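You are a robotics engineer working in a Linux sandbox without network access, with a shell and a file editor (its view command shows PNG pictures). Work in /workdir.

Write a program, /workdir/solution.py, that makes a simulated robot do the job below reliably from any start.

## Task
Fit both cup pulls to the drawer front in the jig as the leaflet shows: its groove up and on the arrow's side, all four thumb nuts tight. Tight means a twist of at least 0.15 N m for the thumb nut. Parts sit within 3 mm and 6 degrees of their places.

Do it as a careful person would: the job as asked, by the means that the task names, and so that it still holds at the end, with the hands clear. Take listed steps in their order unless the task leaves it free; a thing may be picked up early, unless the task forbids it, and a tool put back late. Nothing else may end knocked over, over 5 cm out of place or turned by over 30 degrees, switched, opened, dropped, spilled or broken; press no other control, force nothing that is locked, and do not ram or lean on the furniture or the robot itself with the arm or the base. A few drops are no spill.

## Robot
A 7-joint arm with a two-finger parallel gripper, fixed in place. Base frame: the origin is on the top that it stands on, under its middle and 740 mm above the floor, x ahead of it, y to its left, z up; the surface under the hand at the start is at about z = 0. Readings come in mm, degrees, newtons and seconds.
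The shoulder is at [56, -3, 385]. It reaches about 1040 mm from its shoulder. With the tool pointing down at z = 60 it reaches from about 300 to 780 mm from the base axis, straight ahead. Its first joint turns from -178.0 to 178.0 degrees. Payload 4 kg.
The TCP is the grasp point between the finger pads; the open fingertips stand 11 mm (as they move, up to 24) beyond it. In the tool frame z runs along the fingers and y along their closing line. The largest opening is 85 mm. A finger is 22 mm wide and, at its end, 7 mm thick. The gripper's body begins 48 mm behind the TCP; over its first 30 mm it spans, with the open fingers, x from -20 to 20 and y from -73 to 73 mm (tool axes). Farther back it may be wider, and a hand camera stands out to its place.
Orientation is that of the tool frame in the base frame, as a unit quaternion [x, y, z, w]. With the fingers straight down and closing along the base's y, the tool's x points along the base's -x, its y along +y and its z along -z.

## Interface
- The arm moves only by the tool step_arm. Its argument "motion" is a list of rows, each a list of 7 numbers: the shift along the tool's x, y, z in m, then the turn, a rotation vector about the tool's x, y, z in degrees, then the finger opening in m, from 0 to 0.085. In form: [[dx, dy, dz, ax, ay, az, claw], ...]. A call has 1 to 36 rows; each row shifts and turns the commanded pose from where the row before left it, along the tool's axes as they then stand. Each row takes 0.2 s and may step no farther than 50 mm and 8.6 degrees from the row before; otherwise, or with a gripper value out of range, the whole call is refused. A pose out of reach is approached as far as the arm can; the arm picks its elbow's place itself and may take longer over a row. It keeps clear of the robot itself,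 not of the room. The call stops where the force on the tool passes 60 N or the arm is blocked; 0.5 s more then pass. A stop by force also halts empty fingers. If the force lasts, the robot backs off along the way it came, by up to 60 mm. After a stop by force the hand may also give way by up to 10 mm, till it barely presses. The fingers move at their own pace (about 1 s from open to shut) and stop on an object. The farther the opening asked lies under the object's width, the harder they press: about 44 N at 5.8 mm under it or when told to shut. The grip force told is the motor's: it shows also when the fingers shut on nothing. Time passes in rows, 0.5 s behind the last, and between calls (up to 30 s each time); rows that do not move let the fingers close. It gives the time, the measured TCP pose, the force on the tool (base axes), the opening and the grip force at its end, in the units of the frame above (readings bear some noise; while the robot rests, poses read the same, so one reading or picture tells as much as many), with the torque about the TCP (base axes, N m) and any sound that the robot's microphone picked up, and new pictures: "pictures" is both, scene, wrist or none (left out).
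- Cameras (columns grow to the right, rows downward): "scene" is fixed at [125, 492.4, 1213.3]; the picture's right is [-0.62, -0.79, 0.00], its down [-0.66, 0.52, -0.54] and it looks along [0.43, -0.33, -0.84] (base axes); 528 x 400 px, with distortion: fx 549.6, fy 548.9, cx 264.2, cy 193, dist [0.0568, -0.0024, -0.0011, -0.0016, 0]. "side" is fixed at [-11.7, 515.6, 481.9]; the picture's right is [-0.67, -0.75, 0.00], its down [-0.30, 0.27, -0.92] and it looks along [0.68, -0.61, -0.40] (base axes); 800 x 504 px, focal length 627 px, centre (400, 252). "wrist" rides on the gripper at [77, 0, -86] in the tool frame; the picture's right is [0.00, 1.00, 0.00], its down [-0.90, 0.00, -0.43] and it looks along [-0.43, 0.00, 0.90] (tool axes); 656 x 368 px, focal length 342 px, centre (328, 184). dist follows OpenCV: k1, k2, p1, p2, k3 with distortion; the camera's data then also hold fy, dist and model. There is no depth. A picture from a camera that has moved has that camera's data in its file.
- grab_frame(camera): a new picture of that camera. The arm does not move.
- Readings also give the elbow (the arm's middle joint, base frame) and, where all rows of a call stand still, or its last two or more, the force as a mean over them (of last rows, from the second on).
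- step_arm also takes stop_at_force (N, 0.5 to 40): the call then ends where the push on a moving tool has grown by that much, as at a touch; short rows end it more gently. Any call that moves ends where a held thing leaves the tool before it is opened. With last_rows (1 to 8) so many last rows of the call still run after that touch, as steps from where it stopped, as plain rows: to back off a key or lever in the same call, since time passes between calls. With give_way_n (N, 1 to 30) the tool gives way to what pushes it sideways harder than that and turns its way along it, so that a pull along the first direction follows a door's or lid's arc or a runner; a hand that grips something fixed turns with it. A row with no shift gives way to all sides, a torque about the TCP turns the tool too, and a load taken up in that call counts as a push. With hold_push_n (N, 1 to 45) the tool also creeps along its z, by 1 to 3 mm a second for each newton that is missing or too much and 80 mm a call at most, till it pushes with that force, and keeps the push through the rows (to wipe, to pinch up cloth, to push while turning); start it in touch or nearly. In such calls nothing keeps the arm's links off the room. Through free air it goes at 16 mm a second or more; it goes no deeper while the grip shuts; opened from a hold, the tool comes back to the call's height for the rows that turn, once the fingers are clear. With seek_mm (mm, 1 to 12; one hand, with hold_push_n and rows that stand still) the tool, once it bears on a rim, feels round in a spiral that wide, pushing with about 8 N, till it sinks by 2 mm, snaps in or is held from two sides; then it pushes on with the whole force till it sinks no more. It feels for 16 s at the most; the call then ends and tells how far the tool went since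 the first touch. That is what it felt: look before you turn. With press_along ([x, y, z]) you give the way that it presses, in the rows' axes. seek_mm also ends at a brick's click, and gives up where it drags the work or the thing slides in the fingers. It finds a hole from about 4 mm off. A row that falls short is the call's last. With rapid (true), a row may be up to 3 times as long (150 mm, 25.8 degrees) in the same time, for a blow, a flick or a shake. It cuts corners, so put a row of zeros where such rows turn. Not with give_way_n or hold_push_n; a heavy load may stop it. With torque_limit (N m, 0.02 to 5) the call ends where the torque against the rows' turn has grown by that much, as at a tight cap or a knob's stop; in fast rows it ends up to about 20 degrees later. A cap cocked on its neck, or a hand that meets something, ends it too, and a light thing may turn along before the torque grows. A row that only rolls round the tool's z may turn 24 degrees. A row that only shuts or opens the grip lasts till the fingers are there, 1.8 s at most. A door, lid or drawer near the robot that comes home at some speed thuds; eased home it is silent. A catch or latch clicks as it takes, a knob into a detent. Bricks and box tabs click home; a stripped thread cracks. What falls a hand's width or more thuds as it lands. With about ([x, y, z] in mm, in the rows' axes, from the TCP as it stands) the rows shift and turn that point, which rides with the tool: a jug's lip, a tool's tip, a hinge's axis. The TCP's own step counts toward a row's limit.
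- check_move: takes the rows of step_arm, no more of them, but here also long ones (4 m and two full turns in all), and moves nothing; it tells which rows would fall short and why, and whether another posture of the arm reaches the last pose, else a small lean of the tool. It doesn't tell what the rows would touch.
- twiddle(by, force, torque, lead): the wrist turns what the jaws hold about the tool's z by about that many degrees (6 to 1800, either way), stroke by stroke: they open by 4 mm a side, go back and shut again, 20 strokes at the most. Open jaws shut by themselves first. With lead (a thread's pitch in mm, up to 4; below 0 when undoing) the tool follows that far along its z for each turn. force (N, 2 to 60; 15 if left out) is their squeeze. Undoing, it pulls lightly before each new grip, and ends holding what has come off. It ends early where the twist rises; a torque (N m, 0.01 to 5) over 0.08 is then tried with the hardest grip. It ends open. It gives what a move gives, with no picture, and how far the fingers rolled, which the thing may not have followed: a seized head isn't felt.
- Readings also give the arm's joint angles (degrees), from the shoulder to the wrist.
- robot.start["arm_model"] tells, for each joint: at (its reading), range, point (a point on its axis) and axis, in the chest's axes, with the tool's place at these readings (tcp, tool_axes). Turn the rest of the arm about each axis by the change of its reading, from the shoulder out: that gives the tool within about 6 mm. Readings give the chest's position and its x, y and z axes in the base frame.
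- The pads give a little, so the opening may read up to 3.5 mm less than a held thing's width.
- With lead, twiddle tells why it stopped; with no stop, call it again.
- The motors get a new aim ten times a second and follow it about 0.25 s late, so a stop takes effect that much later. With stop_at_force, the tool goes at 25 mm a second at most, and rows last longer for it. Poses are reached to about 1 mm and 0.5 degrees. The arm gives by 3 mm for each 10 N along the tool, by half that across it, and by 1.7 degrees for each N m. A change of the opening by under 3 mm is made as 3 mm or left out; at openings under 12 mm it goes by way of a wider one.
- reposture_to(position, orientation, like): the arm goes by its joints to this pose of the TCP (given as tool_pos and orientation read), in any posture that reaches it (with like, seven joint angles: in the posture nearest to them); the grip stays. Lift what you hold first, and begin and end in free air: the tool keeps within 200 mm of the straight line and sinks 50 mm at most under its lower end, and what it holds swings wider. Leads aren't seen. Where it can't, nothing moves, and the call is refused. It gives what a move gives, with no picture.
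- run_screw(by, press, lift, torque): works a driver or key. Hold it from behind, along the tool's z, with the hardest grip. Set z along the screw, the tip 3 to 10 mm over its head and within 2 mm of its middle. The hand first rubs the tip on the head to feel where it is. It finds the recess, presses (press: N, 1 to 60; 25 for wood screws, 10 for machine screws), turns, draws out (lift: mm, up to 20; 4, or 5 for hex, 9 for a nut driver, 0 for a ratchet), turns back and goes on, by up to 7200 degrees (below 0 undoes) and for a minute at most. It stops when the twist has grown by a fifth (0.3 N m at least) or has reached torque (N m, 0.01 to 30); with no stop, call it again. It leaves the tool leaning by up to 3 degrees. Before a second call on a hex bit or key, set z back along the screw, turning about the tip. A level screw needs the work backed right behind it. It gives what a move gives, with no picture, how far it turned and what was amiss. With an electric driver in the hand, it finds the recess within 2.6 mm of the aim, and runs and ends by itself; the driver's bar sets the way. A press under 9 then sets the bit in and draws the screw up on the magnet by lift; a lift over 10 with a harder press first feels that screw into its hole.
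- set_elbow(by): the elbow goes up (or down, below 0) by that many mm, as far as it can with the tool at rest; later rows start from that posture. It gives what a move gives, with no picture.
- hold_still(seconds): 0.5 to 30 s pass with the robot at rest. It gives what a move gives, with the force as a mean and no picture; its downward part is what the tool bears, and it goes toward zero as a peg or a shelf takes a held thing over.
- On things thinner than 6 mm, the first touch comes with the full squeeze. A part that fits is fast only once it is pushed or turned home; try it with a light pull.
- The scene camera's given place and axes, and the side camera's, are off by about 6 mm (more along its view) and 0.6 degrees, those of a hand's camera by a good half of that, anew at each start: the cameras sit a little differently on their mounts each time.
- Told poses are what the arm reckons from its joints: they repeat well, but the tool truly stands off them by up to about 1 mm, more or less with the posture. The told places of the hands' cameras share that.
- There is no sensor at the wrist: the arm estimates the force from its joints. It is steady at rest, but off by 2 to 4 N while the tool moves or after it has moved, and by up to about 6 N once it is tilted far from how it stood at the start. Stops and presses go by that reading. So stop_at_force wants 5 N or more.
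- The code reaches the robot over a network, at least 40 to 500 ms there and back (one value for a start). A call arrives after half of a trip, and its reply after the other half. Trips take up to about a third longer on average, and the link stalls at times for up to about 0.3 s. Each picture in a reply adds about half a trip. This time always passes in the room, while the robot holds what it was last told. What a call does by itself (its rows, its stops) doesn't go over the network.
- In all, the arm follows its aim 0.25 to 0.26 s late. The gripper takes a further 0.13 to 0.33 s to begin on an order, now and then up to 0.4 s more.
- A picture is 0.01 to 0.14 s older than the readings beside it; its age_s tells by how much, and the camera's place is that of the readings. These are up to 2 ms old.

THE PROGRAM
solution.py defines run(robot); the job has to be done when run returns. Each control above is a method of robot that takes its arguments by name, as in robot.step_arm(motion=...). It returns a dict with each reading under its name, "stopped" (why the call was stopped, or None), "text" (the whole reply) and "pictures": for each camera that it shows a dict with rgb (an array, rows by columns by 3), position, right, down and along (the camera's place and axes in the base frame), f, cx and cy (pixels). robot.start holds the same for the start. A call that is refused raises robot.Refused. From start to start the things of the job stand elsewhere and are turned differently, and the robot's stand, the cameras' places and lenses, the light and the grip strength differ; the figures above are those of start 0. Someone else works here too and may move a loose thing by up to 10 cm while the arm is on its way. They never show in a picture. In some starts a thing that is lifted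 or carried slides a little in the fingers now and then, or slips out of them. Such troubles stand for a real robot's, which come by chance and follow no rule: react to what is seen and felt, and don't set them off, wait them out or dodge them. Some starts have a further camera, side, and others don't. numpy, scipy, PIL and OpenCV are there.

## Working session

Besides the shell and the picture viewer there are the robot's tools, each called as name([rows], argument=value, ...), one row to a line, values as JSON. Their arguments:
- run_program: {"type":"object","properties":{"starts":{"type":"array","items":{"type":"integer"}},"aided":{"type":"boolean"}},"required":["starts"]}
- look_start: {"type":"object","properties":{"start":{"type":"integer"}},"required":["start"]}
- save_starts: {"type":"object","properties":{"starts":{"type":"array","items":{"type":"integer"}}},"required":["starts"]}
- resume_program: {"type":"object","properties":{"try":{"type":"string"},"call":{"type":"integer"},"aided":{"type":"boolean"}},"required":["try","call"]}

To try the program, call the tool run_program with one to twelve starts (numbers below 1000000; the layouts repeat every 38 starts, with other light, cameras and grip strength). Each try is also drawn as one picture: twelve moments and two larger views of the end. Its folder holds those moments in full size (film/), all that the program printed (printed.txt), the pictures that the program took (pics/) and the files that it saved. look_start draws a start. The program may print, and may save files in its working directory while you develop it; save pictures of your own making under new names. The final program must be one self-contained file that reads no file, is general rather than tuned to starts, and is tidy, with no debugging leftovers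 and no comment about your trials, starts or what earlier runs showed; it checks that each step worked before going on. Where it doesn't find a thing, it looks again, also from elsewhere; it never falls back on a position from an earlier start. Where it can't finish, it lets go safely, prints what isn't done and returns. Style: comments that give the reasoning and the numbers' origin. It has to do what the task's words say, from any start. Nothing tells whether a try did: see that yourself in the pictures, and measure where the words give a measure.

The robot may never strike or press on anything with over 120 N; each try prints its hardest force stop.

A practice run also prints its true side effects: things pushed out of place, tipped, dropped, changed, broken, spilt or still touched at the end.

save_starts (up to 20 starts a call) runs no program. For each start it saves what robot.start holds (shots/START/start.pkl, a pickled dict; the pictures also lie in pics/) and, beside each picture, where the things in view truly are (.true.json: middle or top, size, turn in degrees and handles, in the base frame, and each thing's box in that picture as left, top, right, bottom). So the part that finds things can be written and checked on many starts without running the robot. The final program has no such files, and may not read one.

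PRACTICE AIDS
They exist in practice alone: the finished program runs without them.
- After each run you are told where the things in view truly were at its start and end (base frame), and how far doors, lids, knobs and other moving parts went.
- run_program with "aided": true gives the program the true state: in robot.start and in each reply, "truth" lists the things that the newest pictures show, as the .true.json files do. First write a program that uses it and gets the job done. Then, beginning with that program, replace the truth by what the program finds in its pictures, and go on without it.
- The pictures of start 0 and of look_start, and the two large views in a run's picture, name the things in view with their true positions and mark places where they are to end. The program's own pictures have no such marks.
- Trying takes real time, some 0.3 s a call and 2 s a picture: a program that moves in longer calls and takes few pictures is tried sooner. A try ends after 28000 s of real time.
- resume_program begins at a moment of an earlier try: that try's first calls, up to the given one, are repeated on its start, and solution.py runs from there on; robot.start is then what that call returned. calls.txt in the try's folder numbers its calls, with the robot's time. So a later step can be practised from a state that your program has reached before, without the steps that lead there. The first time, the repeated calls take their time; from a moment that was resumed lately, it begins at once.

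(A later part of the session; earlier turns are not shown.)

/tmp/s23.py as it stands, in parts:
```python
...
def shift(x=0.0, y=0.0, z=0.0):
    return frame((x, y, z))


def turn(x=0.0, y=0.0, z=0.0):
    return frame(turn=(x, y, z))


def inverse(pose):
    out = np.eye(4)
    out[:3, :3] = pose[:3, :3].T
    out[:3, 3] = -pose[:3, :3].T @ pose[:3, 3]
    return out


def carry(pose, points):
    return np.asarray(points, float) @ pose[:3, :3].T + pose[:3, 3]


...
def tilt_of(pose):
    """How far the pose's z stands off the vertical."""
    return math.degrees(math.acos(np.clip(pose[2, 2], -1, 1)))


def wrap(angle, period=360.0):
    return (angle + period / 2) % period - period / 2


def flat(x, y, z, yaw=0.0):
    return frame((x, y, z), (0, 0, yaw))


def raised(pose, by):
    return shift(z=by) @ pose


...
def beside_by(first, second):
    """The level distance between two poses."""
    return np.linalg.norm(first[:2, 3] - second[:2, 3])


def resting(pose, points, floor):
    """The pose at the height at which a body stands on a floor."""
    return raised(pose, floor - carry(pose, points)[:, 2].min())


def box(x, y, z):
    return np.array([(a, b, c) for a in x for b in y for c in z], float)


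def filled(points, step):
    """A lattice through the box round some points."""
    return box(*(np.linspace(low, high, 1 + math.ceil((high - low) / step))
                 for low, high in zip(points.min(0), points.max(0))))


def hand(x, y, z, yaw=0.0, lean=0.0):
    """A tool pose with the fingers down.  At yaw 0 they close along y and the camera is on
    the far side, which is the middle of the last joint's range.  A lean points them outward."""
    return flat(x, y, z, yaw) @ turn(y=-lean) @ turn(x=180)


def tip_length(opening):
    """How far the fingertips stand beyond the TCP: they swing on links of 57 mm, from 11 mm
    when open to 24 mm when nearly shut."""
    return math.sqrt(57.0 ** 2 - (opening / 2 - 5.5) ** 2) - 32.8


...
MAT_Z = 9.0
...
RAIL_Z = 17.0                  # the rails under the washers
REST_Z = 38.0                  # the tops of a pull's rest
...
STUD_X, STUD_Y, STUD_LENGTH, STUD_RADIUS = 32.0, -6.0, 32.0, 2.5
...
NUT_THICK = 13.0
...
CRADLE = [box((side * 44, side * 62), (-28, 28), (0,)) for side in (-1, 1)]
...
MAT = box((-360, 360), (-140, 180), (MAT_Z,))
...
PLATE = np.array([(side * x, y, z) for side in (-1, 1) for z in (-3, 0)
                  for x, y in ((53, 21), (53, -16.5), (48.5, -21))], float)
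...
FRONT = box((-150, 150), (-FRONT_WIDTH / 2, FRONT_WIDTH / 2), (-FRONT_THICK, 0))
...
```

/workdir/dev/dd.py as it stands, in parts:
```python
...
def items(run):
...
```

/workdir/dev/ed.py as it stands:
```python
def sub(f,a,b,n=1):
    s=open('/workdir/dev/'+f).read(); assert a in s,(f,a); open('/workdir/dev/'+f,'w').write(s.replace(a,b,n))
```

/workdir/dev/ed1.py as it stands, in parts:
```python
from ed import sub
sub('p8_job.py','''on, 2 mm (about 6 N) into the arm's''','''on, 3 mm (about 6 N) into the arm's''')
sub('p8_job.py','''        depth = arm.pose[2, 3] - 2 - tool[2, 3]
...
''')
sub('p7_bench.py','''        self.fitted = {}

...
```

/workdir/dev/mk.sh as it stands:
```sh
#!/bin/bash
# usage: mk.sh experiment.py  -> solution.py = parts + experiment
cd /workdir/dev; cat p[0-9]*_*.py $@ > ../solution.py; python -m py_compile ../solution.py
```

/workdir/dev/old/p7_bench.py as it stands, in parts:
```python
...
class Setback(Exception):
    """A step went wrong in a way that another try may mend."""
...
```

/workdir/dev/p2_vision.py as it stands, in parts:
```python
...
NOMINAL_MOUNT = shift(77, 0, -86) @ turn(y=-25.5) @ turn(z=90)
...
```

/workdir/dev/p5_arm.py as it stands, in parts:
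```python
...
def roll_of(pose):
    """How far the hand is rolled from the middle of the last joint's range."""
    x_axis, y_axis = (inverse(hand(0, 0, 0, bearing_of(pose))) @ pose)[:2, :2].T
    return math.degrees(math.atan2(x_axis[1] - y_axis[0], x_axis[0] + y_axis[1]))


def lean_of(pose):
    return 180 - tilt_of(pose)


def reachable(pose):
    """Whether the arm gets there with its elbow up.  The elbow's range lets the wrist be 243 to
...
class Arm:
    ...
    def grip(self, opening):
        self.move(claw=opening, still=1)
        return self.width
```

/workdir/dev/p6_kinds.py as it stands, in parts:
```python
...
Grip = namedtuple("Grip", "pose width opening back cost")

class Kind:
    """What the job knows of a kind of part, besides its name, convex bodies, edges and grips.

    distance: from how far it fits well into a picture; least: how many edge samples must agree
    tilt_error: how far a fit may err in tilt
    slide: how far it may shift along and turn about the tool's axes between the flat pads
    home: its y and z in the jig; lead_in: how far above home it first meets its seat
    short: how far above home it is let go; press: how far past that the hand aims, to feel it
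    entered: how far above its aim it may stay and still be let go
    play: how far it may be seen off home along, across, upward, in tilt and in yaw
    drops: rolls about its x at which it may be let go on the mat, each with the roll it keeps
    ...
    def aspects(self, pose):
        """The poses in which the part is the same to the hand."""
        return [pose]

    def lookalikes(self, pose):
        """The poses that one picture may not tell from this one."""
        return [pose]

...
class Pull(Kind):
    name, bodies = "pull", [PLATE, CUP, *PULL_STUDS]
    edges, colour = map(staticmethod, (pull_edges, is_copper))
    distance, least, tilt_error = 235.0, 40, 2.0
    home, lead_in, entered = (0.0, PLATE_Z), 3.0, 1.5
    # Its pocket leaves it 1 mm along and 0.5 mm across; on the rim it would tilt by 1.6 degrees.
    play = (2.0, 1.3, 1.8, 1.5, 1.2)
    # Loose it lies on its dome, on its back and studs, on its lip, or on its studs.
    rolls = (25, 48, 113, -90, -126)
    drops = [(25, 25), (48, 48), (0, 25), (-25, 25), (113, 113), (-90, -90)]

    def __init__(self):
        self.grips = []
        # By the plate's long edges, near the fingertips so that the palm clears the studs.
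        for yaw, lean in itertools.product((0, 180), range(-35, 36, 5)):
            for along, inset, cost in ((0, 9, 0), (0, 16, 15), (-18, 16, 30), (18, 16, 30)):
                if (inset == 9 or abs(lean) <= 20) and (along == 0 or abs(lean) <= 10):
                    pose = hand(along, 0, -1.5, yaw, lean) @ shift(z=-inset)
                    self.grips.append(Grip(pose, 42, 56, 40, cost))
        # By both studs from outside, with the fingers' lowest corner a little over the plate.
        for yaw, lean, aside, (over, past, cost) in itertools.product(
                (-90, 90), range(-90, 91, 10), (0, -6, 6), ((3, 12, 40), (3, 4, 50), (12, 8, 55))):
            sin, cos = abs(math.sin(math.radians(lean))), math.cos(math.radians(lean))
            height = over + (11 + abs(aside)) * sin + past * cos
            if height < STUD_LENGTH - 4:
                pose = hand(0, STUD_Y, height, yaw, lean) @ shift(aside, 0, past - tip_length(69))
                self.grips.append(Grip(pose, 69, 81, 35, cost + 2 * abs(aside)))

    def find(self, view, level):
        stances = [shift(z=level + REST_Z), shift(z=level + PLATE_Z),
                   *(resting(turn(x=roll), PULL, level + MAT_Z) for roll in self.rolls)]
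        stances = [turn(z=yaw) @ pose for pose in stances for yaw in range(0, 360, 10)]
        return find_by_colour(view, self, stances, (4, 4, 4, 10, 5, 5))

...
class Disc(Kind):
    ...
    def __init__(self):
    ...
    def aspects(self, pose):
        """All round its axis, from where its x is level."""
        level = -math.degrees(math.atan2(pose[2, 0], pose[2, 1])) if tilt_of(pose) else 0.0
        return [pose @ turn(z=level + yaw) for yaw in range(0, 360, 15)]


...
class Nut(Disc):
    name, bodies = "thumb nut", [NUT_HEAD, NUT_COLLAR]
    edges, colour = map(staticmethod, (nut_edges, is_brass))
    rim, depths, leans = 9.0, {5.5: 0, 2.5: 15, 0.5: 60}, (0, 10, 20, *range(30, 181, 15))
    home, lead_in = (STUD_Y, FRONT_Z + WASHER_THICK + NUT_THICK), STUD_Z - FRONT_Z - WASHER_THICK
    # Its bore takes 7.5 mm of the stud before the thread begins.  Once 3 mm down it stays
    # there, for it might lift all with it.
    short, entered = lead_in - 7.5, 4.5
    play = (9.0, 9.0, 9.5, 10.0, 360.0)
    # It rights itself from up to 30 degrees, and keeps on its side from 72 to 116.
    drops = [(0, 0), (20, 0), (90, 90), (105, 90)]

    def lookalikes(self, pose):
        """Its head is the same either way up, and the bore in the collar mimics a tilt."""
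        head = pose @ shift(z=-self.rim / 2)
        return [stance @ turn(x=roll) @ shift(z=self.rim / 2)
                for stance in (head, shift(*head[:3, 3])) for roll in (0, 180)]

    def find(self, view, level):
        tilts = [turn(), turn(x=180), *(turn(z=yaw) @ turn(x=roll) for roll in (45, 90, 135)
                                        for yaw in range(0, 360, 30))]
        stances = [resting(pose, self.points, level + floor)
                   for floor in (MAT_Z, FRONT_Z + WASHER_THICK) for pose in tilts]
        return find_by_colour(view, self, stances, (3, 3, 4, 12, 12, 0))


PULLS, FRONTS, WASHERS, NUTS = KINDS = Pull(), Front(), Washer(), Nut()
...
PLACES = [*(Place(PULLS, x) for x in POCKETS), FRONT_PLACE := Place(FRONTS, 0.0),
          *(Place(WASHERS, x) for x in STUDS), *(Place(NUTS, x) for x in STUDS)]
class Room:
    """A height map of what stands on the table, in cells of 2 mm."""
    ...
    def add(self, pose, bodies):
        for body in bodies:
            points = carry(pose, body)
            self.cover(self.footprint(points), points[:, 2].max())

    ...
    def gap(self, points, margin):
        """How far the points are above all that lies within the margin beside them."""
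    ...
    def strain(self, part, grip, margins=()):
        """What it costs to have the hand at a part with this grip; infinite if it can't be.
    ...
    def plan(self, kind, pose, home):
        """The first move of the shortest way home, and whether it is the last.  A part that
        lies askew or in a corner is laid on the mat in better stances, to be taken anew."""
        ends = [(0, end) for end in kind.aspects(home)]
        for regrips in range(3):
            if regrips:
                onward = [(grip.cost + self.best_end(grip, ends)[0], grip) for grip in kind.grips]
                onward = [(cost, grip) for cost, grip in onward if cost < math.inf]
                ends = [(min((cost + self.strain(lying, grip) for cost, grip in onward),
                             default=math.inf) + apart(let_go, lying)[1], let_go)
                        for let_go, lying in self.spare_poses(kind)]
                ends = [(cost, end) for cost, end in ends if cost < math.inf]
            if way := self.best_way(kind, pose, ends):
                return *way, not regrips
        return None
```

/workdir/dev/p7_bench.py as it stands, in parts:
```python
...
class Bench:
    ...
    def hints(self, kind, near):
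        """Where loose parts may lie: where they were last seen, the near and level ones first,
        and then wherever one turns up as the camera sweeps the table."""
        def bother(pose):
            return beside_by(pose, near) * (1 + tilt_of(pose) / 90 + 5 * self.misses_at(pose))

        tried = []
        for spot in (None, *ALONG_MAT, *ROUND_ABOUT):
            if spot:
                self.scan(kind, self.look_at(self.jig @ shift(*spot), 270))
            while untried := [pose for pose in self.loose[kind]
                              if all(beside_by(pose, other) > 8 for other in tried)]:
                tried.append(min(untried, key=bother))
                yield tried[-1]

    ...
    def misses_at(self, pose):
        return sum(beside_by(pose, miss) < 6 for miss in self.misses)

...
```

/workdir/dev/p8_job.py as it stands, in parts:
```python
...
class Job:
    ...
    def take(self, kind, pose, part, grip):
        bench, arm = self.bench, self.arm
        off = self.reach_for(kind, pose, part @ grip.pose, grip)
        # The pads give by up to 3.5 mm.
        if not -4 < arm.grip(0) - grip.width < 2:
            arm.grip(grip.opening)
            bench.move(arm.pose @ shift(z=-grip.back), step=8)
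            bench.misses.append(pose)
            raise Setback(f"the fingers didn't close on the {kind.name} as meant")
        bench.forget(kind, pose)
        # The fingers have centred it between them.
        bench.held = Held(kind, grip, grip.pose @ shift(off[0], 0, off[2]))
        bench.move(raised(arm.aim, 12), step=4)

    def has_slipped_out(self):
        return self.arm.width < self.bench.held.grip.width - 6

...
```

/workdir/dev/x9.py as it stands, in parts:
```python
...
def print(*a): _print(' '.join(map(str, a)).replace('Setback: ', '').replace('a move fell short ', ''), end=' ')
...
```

View /workdir/v/a.png

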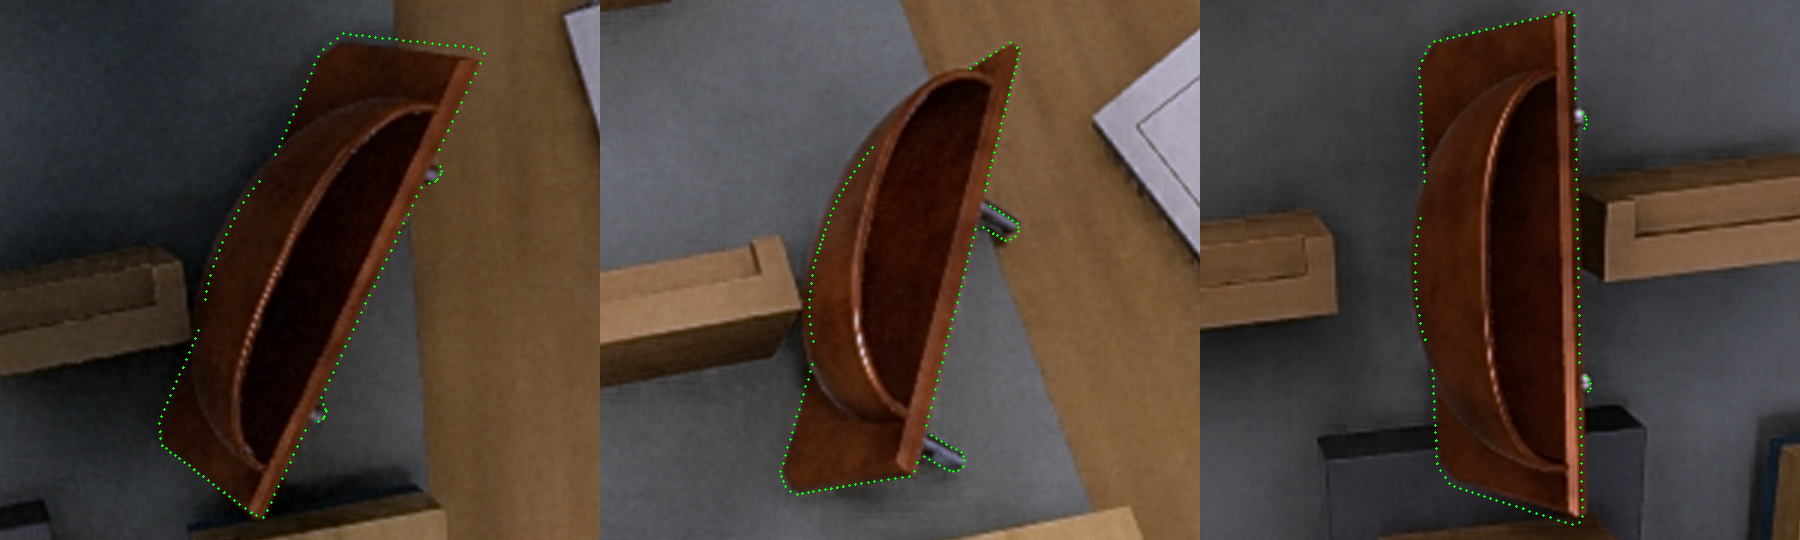

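```bash
cd /workdir/dev; cat > /tmp/e.py <<'EOF'
from ed import sub
sub('p6_kinds.py','''                self.grips.append(Grip(pose, 69, 81, 35, cost + 2 * abs(aside)))
''','''                self.grips.append(Grip(pose, 69, 81, 35, cost + 2 * abs(aside)))
        # Across cup and plate from the open side, where the two are parallel.
        for flip, lean, (past, cost) in itertools.product((0, 180), range(-60, 61, 10),
                                                          ((12, 45), (6, 60))):
            pose = shift(0, 18, -12.5) @ turn(z=lean) @ turn(x=90) @ turn(z=flip)
            self.grips.append(Grip(pose @ shift(z=past - tip_length(25)), 25, 37, 30, cost))
''')
EOF
PYTHONPATH=. python /tmp/e.py
cat > mc.py <<'EOF'
"""planner coverage: python mc.py kind n seed"""
from lib import *
import time,sys,pickle
def scene(jx,jy,stage):
    jig=flat(jx,jy,0); room=Room(jig)
    for y in (-50,65): room.add(jig@shift(265,y,REST_Z),CRADLE)
    for x in (-100,100): room.add(jig@shift(x,-103,19),[box((-10,10),(-25,25),(0,))])
    for x in (-235,-295):
        for y in (-15,-70):
            for s in (-1,1): room.add(jig@shift(x+s*6,y,RAIL_Z),[box((-2,2),(-14,14),(0,))])
    if stage<=2: room.add(jig@shift(0,-103,35),[FRONT]) if stage<2 else None
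    if stage==0: room.add(jig@shift(265,65,REST_Z),PULLS.bodies)
    for p in PLACES[:stage]: room.add(p.pose(jig),p.kind.bodies)
    return jig,room
if __name__=='__main__':
    rng=np.random.default_rng(int(sys.argv[3])); res=[]
    while len(res)<int(sys.argv[2]):
        jx,jy=rng.choice([600,650]),rng.choice([-90,-40,10,60])
        if sys.argv[1]=='pull':
            kind,stage=PULLS,rng.integers(2); roll=rng.choice(kind.rolls); at=rng.uniform((60,-130),(300,130)); yaw=rng.normal(0,35)+180*(rng.random()<.1)
        else:
            kind,stage=NUTS,rng.integers(7,11); roll=rng.choice([0,90,90,180]); at=rng.uniform((-300,-130),(180,150)); yaw=rng.uniform(0,360)
        jig,room=scene(jx,jy,stage)
        pose=resting(jig@flat(*at,0,yaw)@turn(x=roll),kind.points,MAT_Z)
        if room.gap(carry(pose,np.vstack([kind.points,filled(PLATE,4)]) if kind is PULLS else kind.points),0)<-0.5: continue
        if kind is NUTS and room.gap(carry(pose,kind.points),12)>-1 and rng.random()<.7: continue
        t=time.time(); w=room.plan(kind,pose,raised(PLACES[stage].pose(jig),kind.short)); res.append(w is not None)
        print(jx,jy,at.round(),'yaw %.0f roll %d %.1fs'%(wrap(yaw),roll,time.time()-t),'NONE' if w is None else 'last' if w[3] else 'park w%d tilt %.0f'%(w[1].width,tilt_of(w[2])),flush=True)
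    print(np.mean(res))
EOF
export OMP_NUM_THREADS=1; (timeout 550 python mc.py nut 60 0 > /tmp/mcn.txt &) ; timeout 550 python mc.py pull 60 0 > /tmp/mcp.txt; sort -k9 /tmp/mcp.txt | awk '{print}' | grep -E "NONE|^0" ; grep -c . /tmp/mcp.txt; grep -oE "roll -?[0-9]+ [0-9.]+s (last|park.*|NONE)" /tmp/mcp.txt | awk '{k=$2" "$4" "$5" "$7; n[k]++; t[k]+=$3} END{for(k in n) print k,n[k],t[k]/n[k]}' | sort -n; grep -E "NONE|^0" /tmp/mcn.txt
```

```text
0.65
600 -90 [ 290. -121.] yaw -4 roll -126 17.1s NONE
650 60 [ 206. -122.] yaw 58 roll -90 14.2s NONE
650 -90 [ 292. -113.] yaw -1 roll -90 14.4s NONE
650 10 [ 291. -111.] yaw -17 roll -90 14.7s NONE
650 -90 [ 207. -123.] yaw 160 roll -90 15.6s NONE
650 60 [280. -97.] yaw 160 roll -90 13.1s NONE
650 60 [139. 113.] yaw 14 roll -90 13.6s NONE
650 60 [64. 95.] yaw -15 roll -126 13.8s NONE
650 -40 [222.  15.] yaw -9 roll -90 13.9s NONE
650 -40 [102.  91.] yaw -175 roll -126 14.4s NONE
650 -40 [105. 103.] yaw -3 roll -126 14.5s NONE
650 60 [141. 109.] yaw 26 roll -90 14.6s NONE
650 -40 [170. 117.] yaw 168 roll -126 14.9s NONE
600 60 [138. 107.] yaw 17 roll -126 15.4s NONE
650 -40 [70. 84.] yaw -13 roll -126 15.6s NONE
600 10 [299. 125.] yaw -16 roll 48 15.7s NONE
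600 60 [93. 95.] yaw -6 roll -126 15.7s NONE
600 -90 [258. 123.] yaw -0 roll 25 16.1s NONE
600 60 [ 210. -125.] yaw -2 roll 25 14.2s NONE
650 60 [ 268. -115.] yaw -4 roll 25 14.6s NONE
600 -90 [ 295. -114.] yaw -23 roll 48 16.6s NONE
61
-126 NONE   8 15.175
-126 park w69 90 3 4.03333
-90 NONE   8 14.2625
-90 last   4 0.1
-90 park w69 90 1 4.3
25 NONE   3 14.9667
25 last   9 0.233333
48 NONE   2 16.15
48 last   9 0.3
48 park w69 25 1 4.7
113 park w25 113 9 15.0667
113 park w69 48 3 4.2
600 -90 [143. -55.] yaw -166 roll 180 40.1s NONE
650 60 [113. -61.] yaw 51 roll 90 31.3s NONE
650 10 [179. -32.] yaw 62 roll 180 36.4s NONE
650 -40 [173. -10.] yaw -57 roll 90 34.6s NONE
```

```bash
cd /workdir/dev; cat > mc2.py <<'EOF'
from mc import *
import re
for f,kind,stage in (('/tmp/mcp.txt',PULLS,1),('/tmp/mcn.txt',NUTS,8)):
  for l in open(f):
    if 'NONE' in l:
        jx,jy,x,y,yaw,roll=map(float,re.findall(r'-?\d+',l)[:6]); jig,room=scene(jx,jy,stage)
        pose=resting(jig@flat(x,y,0,yaw)@turn(x=roll),kind.points,MAT_Z)
        T=[(part,g) for part in kind.aspects(pose) for g in kind.grips if lean_of(part@g.pose)<=50]
        R=[(p,g) for p,g in T if reachable(p@g.pose)]
        F=[(p,g) for p,g in R if room.strain(p,g)<math.inf]
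        print(l.split('s NONE')[0][:-5],'| upright',len(T),'reach',len(R),'free',len(F),Counter(g.width for p,g in F))
EOF
python mc2.py
```

```text
600 10 [299. 125.] yaw -16 roll 48 | upright 232 reach 5 free 0 Counter()
650 60 [64. 95.] yaw -15 roll -126 | upright 28 reach 0 free 0 Counter()
650 -90 [ 207. -123.] yaw 160 roll -90 | upright 84 reach 0 free 0 Counter()
650 -40 [70. 84.] yaw -13 roll -126 | upright 28 reach 0 free 0 Counter()
650 60 [ 268. -115.] yaw -4 roll 25 | upright 232 reach 2 free 0 Counter()
650 10 [ 291. -111.] yaw -17 roll -90 | upright 84 reach 0 free 0 Counter()
650 60 [280. -97.] yaw 160 roll -90 | upright 84 reach 0 free 0 Counter()
650 -40 [222.  15.] yaw -9 roll -90 | upright 84 reach 0 free 0 Counter()
650 -40 [102.  91.] yaw -175 roll -126 | upright 28 reach 0 free 0 Counter()
650 -40 [170. 117.] yaw 168 roll -126 | upright 28 reach 0 free 0 Counter()
600 60 [93. 95.] yaw -6 roll -126 | upright 28 reach 0 free 0 Counter()
600 -90 [ 290. -121.] yaw -4 roll -126 | upright 28 reach 0 free 0 Counter()
600 60 [138. 107.] yaw 17 roll -126 | upright 28 reach 8 free 0 Counter()
650 60 [ 206. -122.] yaw 58 roll -90 | upright 84 reach 28 free 0 Counter()
650 60 [141. 109.] yaw 26 roll -90 | upright 84 reach 0 free 0 Counter()
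650 -90 [ 292. -113.] yaw -1 roll -90 | upright 84 reach 0 free 0 Counter()
650 -40 [105. 103.] yaw -3 roll -126 | upright 28 reach 0 free 0 Counter()
650 60 [139. 113.] yaw 14 roll -90 | upright 84 reach 0 free 0 Counter()
600 60 [ 210. -125.] yaw -2 roll 25 | upright 232 reach 10 free 0 Counter()
600 -90 [258. 123.] yaw -0 roll 25 | upright 232 reach 5 free 0 Counter()
600 -90 [ 295. -114.] yaw -23 roll 48 | upright 232 reach 0 free 0 Counter()
600 -90 [143. -55.] yaw -166 roll 180 | upright 2880 reach 1530 free 84 Counter({22: 84})
650 60 [113. -61.] yaw 51 roll 90 | upright 1110 reach 582 free 0 Counter()
650 10 [179. -32.] yaw 62 roll 180 | upright 2880 reach 572 free 4 Counter({22: 4})
650 -40 [173. -10.] yaw -57 roll 90 | upright 1110 reach 408 free 0 Counter()
650 -90 [152. -57.] yaw 4 roll 180 | upright 2880 reach 666 free 8 Counter({22: 8})
```

```bash
cd /workdir/dev; cat > /tmp/e.py <<'EOF'
from ed import sub
sub('p6_kinds.py','''        # Across cup and plate from''','''        # By one stud, from any side.  It may swing round that, so this is the last resort.
        for x, yaw, lean in itertools.product((-STUD_X, STUD_X), range(0, 360, 30),
                                              range(-90, 91, 15)):
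            pose = hand(x, STUD_Y, 20, yaw, lean) @ shift(z=7 - tip_length(5))
            self.grips.append(Grip(pose, 2 * STUD_RADIUS, 17, 30, 150))
        # Across cup and plate from''')
sub('p6_kinds.py','''(113, 113), (-90, -90)]''','''(113, 113), (-90, -90), (-126, -126)]''')
sub('p6_kinds.py','''drops = [(0, 0), (20, 0), (90, 90), (105, 90)]''','''drops = [(0, 0), (20, 0), (90, 90), (105, 90), (180, 180)]''')
sub('p6_kinds.py','''        for regrips in range(3):''','''        for regrips in range(4):''')
sub('p8_job.py','''        # The pads give by up to 3.5 mm.
        if not -4 < arm.grip(0) - grip.width < 2:''','''        if not least_width(grip) < arm.grip(0) < grip.width + 2:''')
sub('p8_job.py','''self.arm.width < self.bench.held.grip.width - 6''','''self.arm.width < least_width(self.bench.held.grip)''')
sub('p6_kinds.py','''

class Kind:''','''

def least_width(grip):
    """The pads give by up to 3.5 mm; a thin part must still be told from none."""
    return max(grip.width - 5, grip.width / 3)


class Kind:''')
EOF
PYTHONPATH=. python /tmp/e.py; python mc2.py
```

```text
600 10 [299. 125.] yaw -16 roll 48 | upright 368 reach 29 free 8 Counter({5.0: 8})
650 60 [64. 95.] yaw -15 roll -126 | upright 40 reach 4 free 0 Counter()
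650 -90 [ 207. -123.] yaw 160 roll -90 | upright 124 reach 10 free 3 Counter({5.0: 3})
650 -40 [70. 84.] yaw -13 roll -126 | upright 40 reach 4 free 0 Counter()
650 60 [ 268. -115.] yaw -4 roll 25 | upright 376 reach 13 free 10 Counter({5.0: 10})
650 10 [ 291. -111.] yaw -17 roll -90 | upright 124 reach 2 free 2 Counter({5.0: 2})
650 60 [280. -97.] yaw 160 roll -90 | upright 124 reach 6 free 5 Counter({5.0: 5})
650 -40 [222.  15.] yaw -9 roll -90 | upright 124 reach 10 free 4 Counter({5.0: 4})
650 -40 [102.  91.] yaw -175 roll -126 | upright 40 reach 6 free 0 Counter()
650 -40 [170. 117.] yaw 168 roll -126 | upright 40 reach 6 free 0 Counter()
600 60 [93. 95.] yaw -6 roll -126 | upright 40 reach 4 free 0 Counter()
600 -90 [ 290. -121.] yaw -4 roll -126 | upright 40 reach 2 free 0 Counter()
600 60 [138. 107.] yaw 17 roll -126 | upright 40 reach 14 free 0 Counter()
650 60 [ 206. -122.] yaw 58 roll -90 | upright 124 reach 44 free 6 Counter({5.0: 6})
650 60 [141. 109.] yaw 26 roll -90 | upright 124 reach 20 free 18 Counter({5.0: 18})
650 -90 [ 292. -113.] yaw -1 roll -90 | upright 124 reach 6 free 4 Counter({5.0: 4})
650 -40 [105. 103.] yaw -3 roll -126 | upright 40 reach 4 free 0 Counter()
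650 60 [139. 113.] yaw 14 roll -90 | upright 124 reach 14 free 13 Counter({5.0: 13})
600 60 [ 210. -125.] yaw -2 roll 25 | upright 376 reach 44 free 24 Counter({5.0: 24})
600 -90 [258. 123.] yaw -0 roll 25 | upright 376 reach 31 free 22 Counter({5.0: 22})
600 -90 [ 295. -114.] yaw -23 roll 48 | upright 368 reach 16 free 12 Counter({5.0: 12})
600 -90 [143. -55.] yaw -166 roll 180 | upright 2880 reach 1530 free 84 Counter({22: 84})
650 60 [113. -61.] yaw 51 roll 90 | upright 1110 reach 582 free 0 Counter()
650 10 [179. -32.] yaw 62 roll 180 | upright 2880 reach 572 free 4 Counter({22: 4})
650 -40 [173. -10.] yaw -57 roll 90 | upright 1110 reach 408 free 0 Counter()
650 -90 [152. -57.] yaw 4 roll 180 | upright 2880 reach 666 free 8 Counter({22: 8})
```

```bash
cd /workdir/dev; cat > /tmp/e.py <<'EOF'
from ed import sub
sub('p6_kinds.py','''    def lookalikes(self, pose):
        """Its head is''','''    def __init__(self):
        super().__init__()
        # On its side it can also be taken by its two faces.
        for flip, aside, (depth, cost) in itertools.product((0, 180), (0, -4, 4, -8, 8),
                                                            ((4, 70), (0, 80), (-3, 110))):
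            pose = (shift(z=-NUT_THICK / 2) @ turn(x=90) @ turn(z=flip)
                    @ shift(aside, 0, depth - tip_length(NUT_THICK)))
            self.grips.append(Grip(pose, NUT_THICK, NUT_THICK + 9, depth + 22,
                                   cost + 5 * abs(aside)))

    def lookalikes(self, pose):
        """Its head is''')
EOF
PYTHONPATH=. python /tmp/e.py; export OMP_NUM_THREADS=1; python mc2.py | tail -5;  (timeout 560 python mc.py nut 150 1 > /tmp/mcn2.txt &) ; timeout 550 python mc.py pull 60 1 > /tmp/mcp2.txt; sleep 5; for f in /tmp/mcp2.txt /tmp/mcn2.txt; do grep NONE $f; grep -oE "roll -?[0-9]+ [0-9.]+s (last|park.*|NONE)" $f | awk '{k=$2" "$4" "$5" "$7; n[k]++; t[k]+=$3} END{for(k in n) print k,n[k],t[k]/n[k]}' | sort -n; done
```

```text
600 -90 [143. -55.] yaw -166 roll 180 | upright 2880 reach 1530 free 84 Counter({22: 84})
650 60 [113. -61.] yaw 51 roll 90 | upright 1320 reach 702 free 12 Counter({13.0: 12})
650 10 [179. -32.] yaw 62 roll 180 | upright 2880 reach 572 free 4 Counter({22: 4})
650 -40 [173. -10.] yaw -57 roll 90 | upright 1320 reach 486 free 0 Counter()
650 -90 [152. -57.] yaw 4 roll 180 | upright 2880 reach 666 free 8 Counter({22: 8})
600 60 [ 201. -124.] yaw 31 roll 113 44.4s NONE
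650 -90 [154. 123.] yaw -0 roll -126 41.1s NONE
650 60 [ 95. 123.] yaw 5 roll -126 40.3s NONE
600 -90 [ 187. -128.] yaw 25 roll 113 48.0s NONE
650 10 [ 280. -128.] yaw 60 roll 113 41.4s NONE
-126 NONE   2 40.7
-126 park w69 90 5 6.54
-90 last   3 0.2
-90 park w5 25 2 6.35
-90 park w5 90 4 5.9
-90 park w69 25 1 6.1
-90 park w69 90 2 5.55
25 last   5 0.06
48 last   10 0.18
48 park w5 25 1 7.6
48 park w5 48 1 6.7
113 NONE   3 44.6
113 park w25 113 7 24.4429
113 park w69 48 3 6.06667
600 60 [168.  45.] yaw -110 roll 90 75.6s NONE
0 last   10 0.21
90 NONE   1 75.6
90 last   6 1.21667
90 park w13 90 1 13.8
90 park w22 20 5 15.02
90 park w22 90 9 14.4889
180 park w22 105 12 20.25
```

```bash
cd /workdir/dev; cat > /tmp/e.py <<'EOF'
from ed import sub
sub('p7_bench.py','''        """Where loose parts may lie: where they were last seen, the near and level ones first,
        and then wherever one turns up as the camera sweeps the table."""
        def bother(pose):
            return beside_by(pose, near) * (1 + tilt_of(pose) / 90 + 5 * self.misses_at(pose))
''','''        """Where loose parts may lie: where they were last seen, the near and level ones on the
        mat first, and then wherever one turns up as the camera sweeps the table."""
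        def bother(pose):
            at = (inverse(self.jig) @ pose)[:3, 3]
            off_mat = np.any((at < MAT.min(0))[:2] | (at > MAT.max(0))[:2])
            return beside_by(pose, near) * (1 + tilt_of(pose) / 90
                                            + 5 * (off_mat + self.misses_at(pose)))
''')
EOF
PYTHONPATH=. python /tmp/e.py
cat > xl.py <<'EOF'


import pickle as _pickle
_run = run
_trace = None
def _t(*a):
    _trace.write('#%d ' % _Logged.n + ' '.join(map(str, a)) + '\n'); _trace.flush()
def _F(p, J=None):
    if p is None: return 'None'
    q = p if J is None else inverse(J) @ p
    return '(%.1f %.1f %.1f|%.1f %.1f %.1f)' % (*q[:3, 3], *Rotation.from_matrix(q[:3, :3]).as_euler('ZYX', degrees=True))
def _truth(p, kind):
    T = [t for t in _Logged.last.get('truth', []) if kind.name.split()[-1] in t['name'] and 'jig' not in t['name']]
    if not T or p is None: return ''
    t = min(T, key=lambda t: np.linalg.norm(np.array(t['centre'][:2]) - p[:2, 3]))
    return 'true %d %d %d y%d t%d' % (*t['centre'], t['yaw'], t['tilt'])
def _wrap(cls, name, after):
    f = getattr(cls, name)
    def g(self, *a, **k):
        pre = getattr(getattr(self, 'bench', self), 'held', None)
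        out = f(self, *a, **k); after(self, a, out, pre); return out
    setattr(cls, name, g)
_wrap(Bench, 'calibrate', lambda s, a, o, p: _t('jig', _F(s.jig), 'mount', _F(s.mount, NOMINAL_MOUNT)))
_wrap(Bench, 'survey', lambda s, a, o, p: _t('survey', [len(v) for v in s.loose.values()], len(s.rests)))
_wrap(Bench, 'measure', lambda s, a, o, p: _t('measure', a[0].name.split()[-1], _F(o[0]), _truth(o[0], a[0]) if o[0] is not None else 'hint ' + _F(a[1])))
_wrap(Bench, 'sits', lambda s, a, o, p: beside_by(a[1], a[0].pose(s.jig)) > 20 or _t(' sits', o, _F(a[1], a[0].pose(s.jig))))
_wrap(Room, 'plan', lambda s, a, o, p: (o and o[3]) or _t(' plan', o and ('park', _F(o[2], s.jig))))
_wrap(Bench, 'follow_jig', lambda s, a, o, p: _t('jig', _F(s.jig)))
_wrap(Job, 'take', lambda s, a, o, p: _t(' took', 'lean %.0f roll %.0f' % (lean_of(s.arm.pose), roll_of(s.arm.pose)), 'w', s.arm.width, 'cost', a[3].cost))
_wrap(Job, 'check_hold', lambda s, a, o, p: s.bench.held is p or _t(' SLID', _F(inverse(s.bench.held.tool) @ p.tool)))
_wrap(Job, 'seat_of', lambda s, a, o, p: _t(' seat', _F(o, a[0].pose(s.bench.jig))))
_wrap(Job, 'rub', lambda s, a, o, p: _t(' rub', o))
_wrap(Job, 'insert', lambda s, a, o, p: _t(' in', _F(s.arm.pose @ inverse(s.bench.held.tool), a[0].pose(s.bench.jig))))
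_sinit = Setback.__init__
def _si(self, text): _sinit(self, text); _t('SETBACK', text.split('; the comm')[0])
Setback.__init__ = _si
class _Logged:
    n = -1; last = {}
    def __init__(self, robot):
        self._r = robot; self.start = robot.start; self.Refused = robot.Refused
        self._f = open('log.pkl', 'wb'); self._put('start', {}, robot.start)
    def _put(self, name, kw, r):
        r = dict(r); _Logged.n += 1
        if r.get('pictures'):
            _Logged.last = r
            r['pictures'] = {c: {**p, 'rgb': cv2.imencode('.png', np.ascontiguousarray(p['rgb'][..., :3]))[1]} for c, p in r['pictures'].items() if c == 'wrist'}
        if name == 'twiddle': _t(' twiddle', r.get('fingers rolled'), r.get('stopped'))
        if r.get('heard'): _t(' heard', r['heard'])
        _pickle.dump((name, kw, r), self._f); self._f.flush()
    def __getattr__(self, name):
        def call(**kw):
            try: r = getattr(self._r, name)(**kw)
            except self.Refused as e:
                self._put(name, kw, {'refused': str(e)}); raise
            self._put(name, kw, r); return r
        return call
def run(robot):
    global _trace
    _trace = open('trace.txt', 'w')
    _run(_Logged(robot))
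EOF
sed -i "s/^DROPS = .*/DROPS = {'pull': 0.7, 'drawer front': 0.7, 'washer': 0.0, 'thumb nut': 0.8}/" x9.py; ./mk.sh x9.py xl.py
```

```text
(no output)
```

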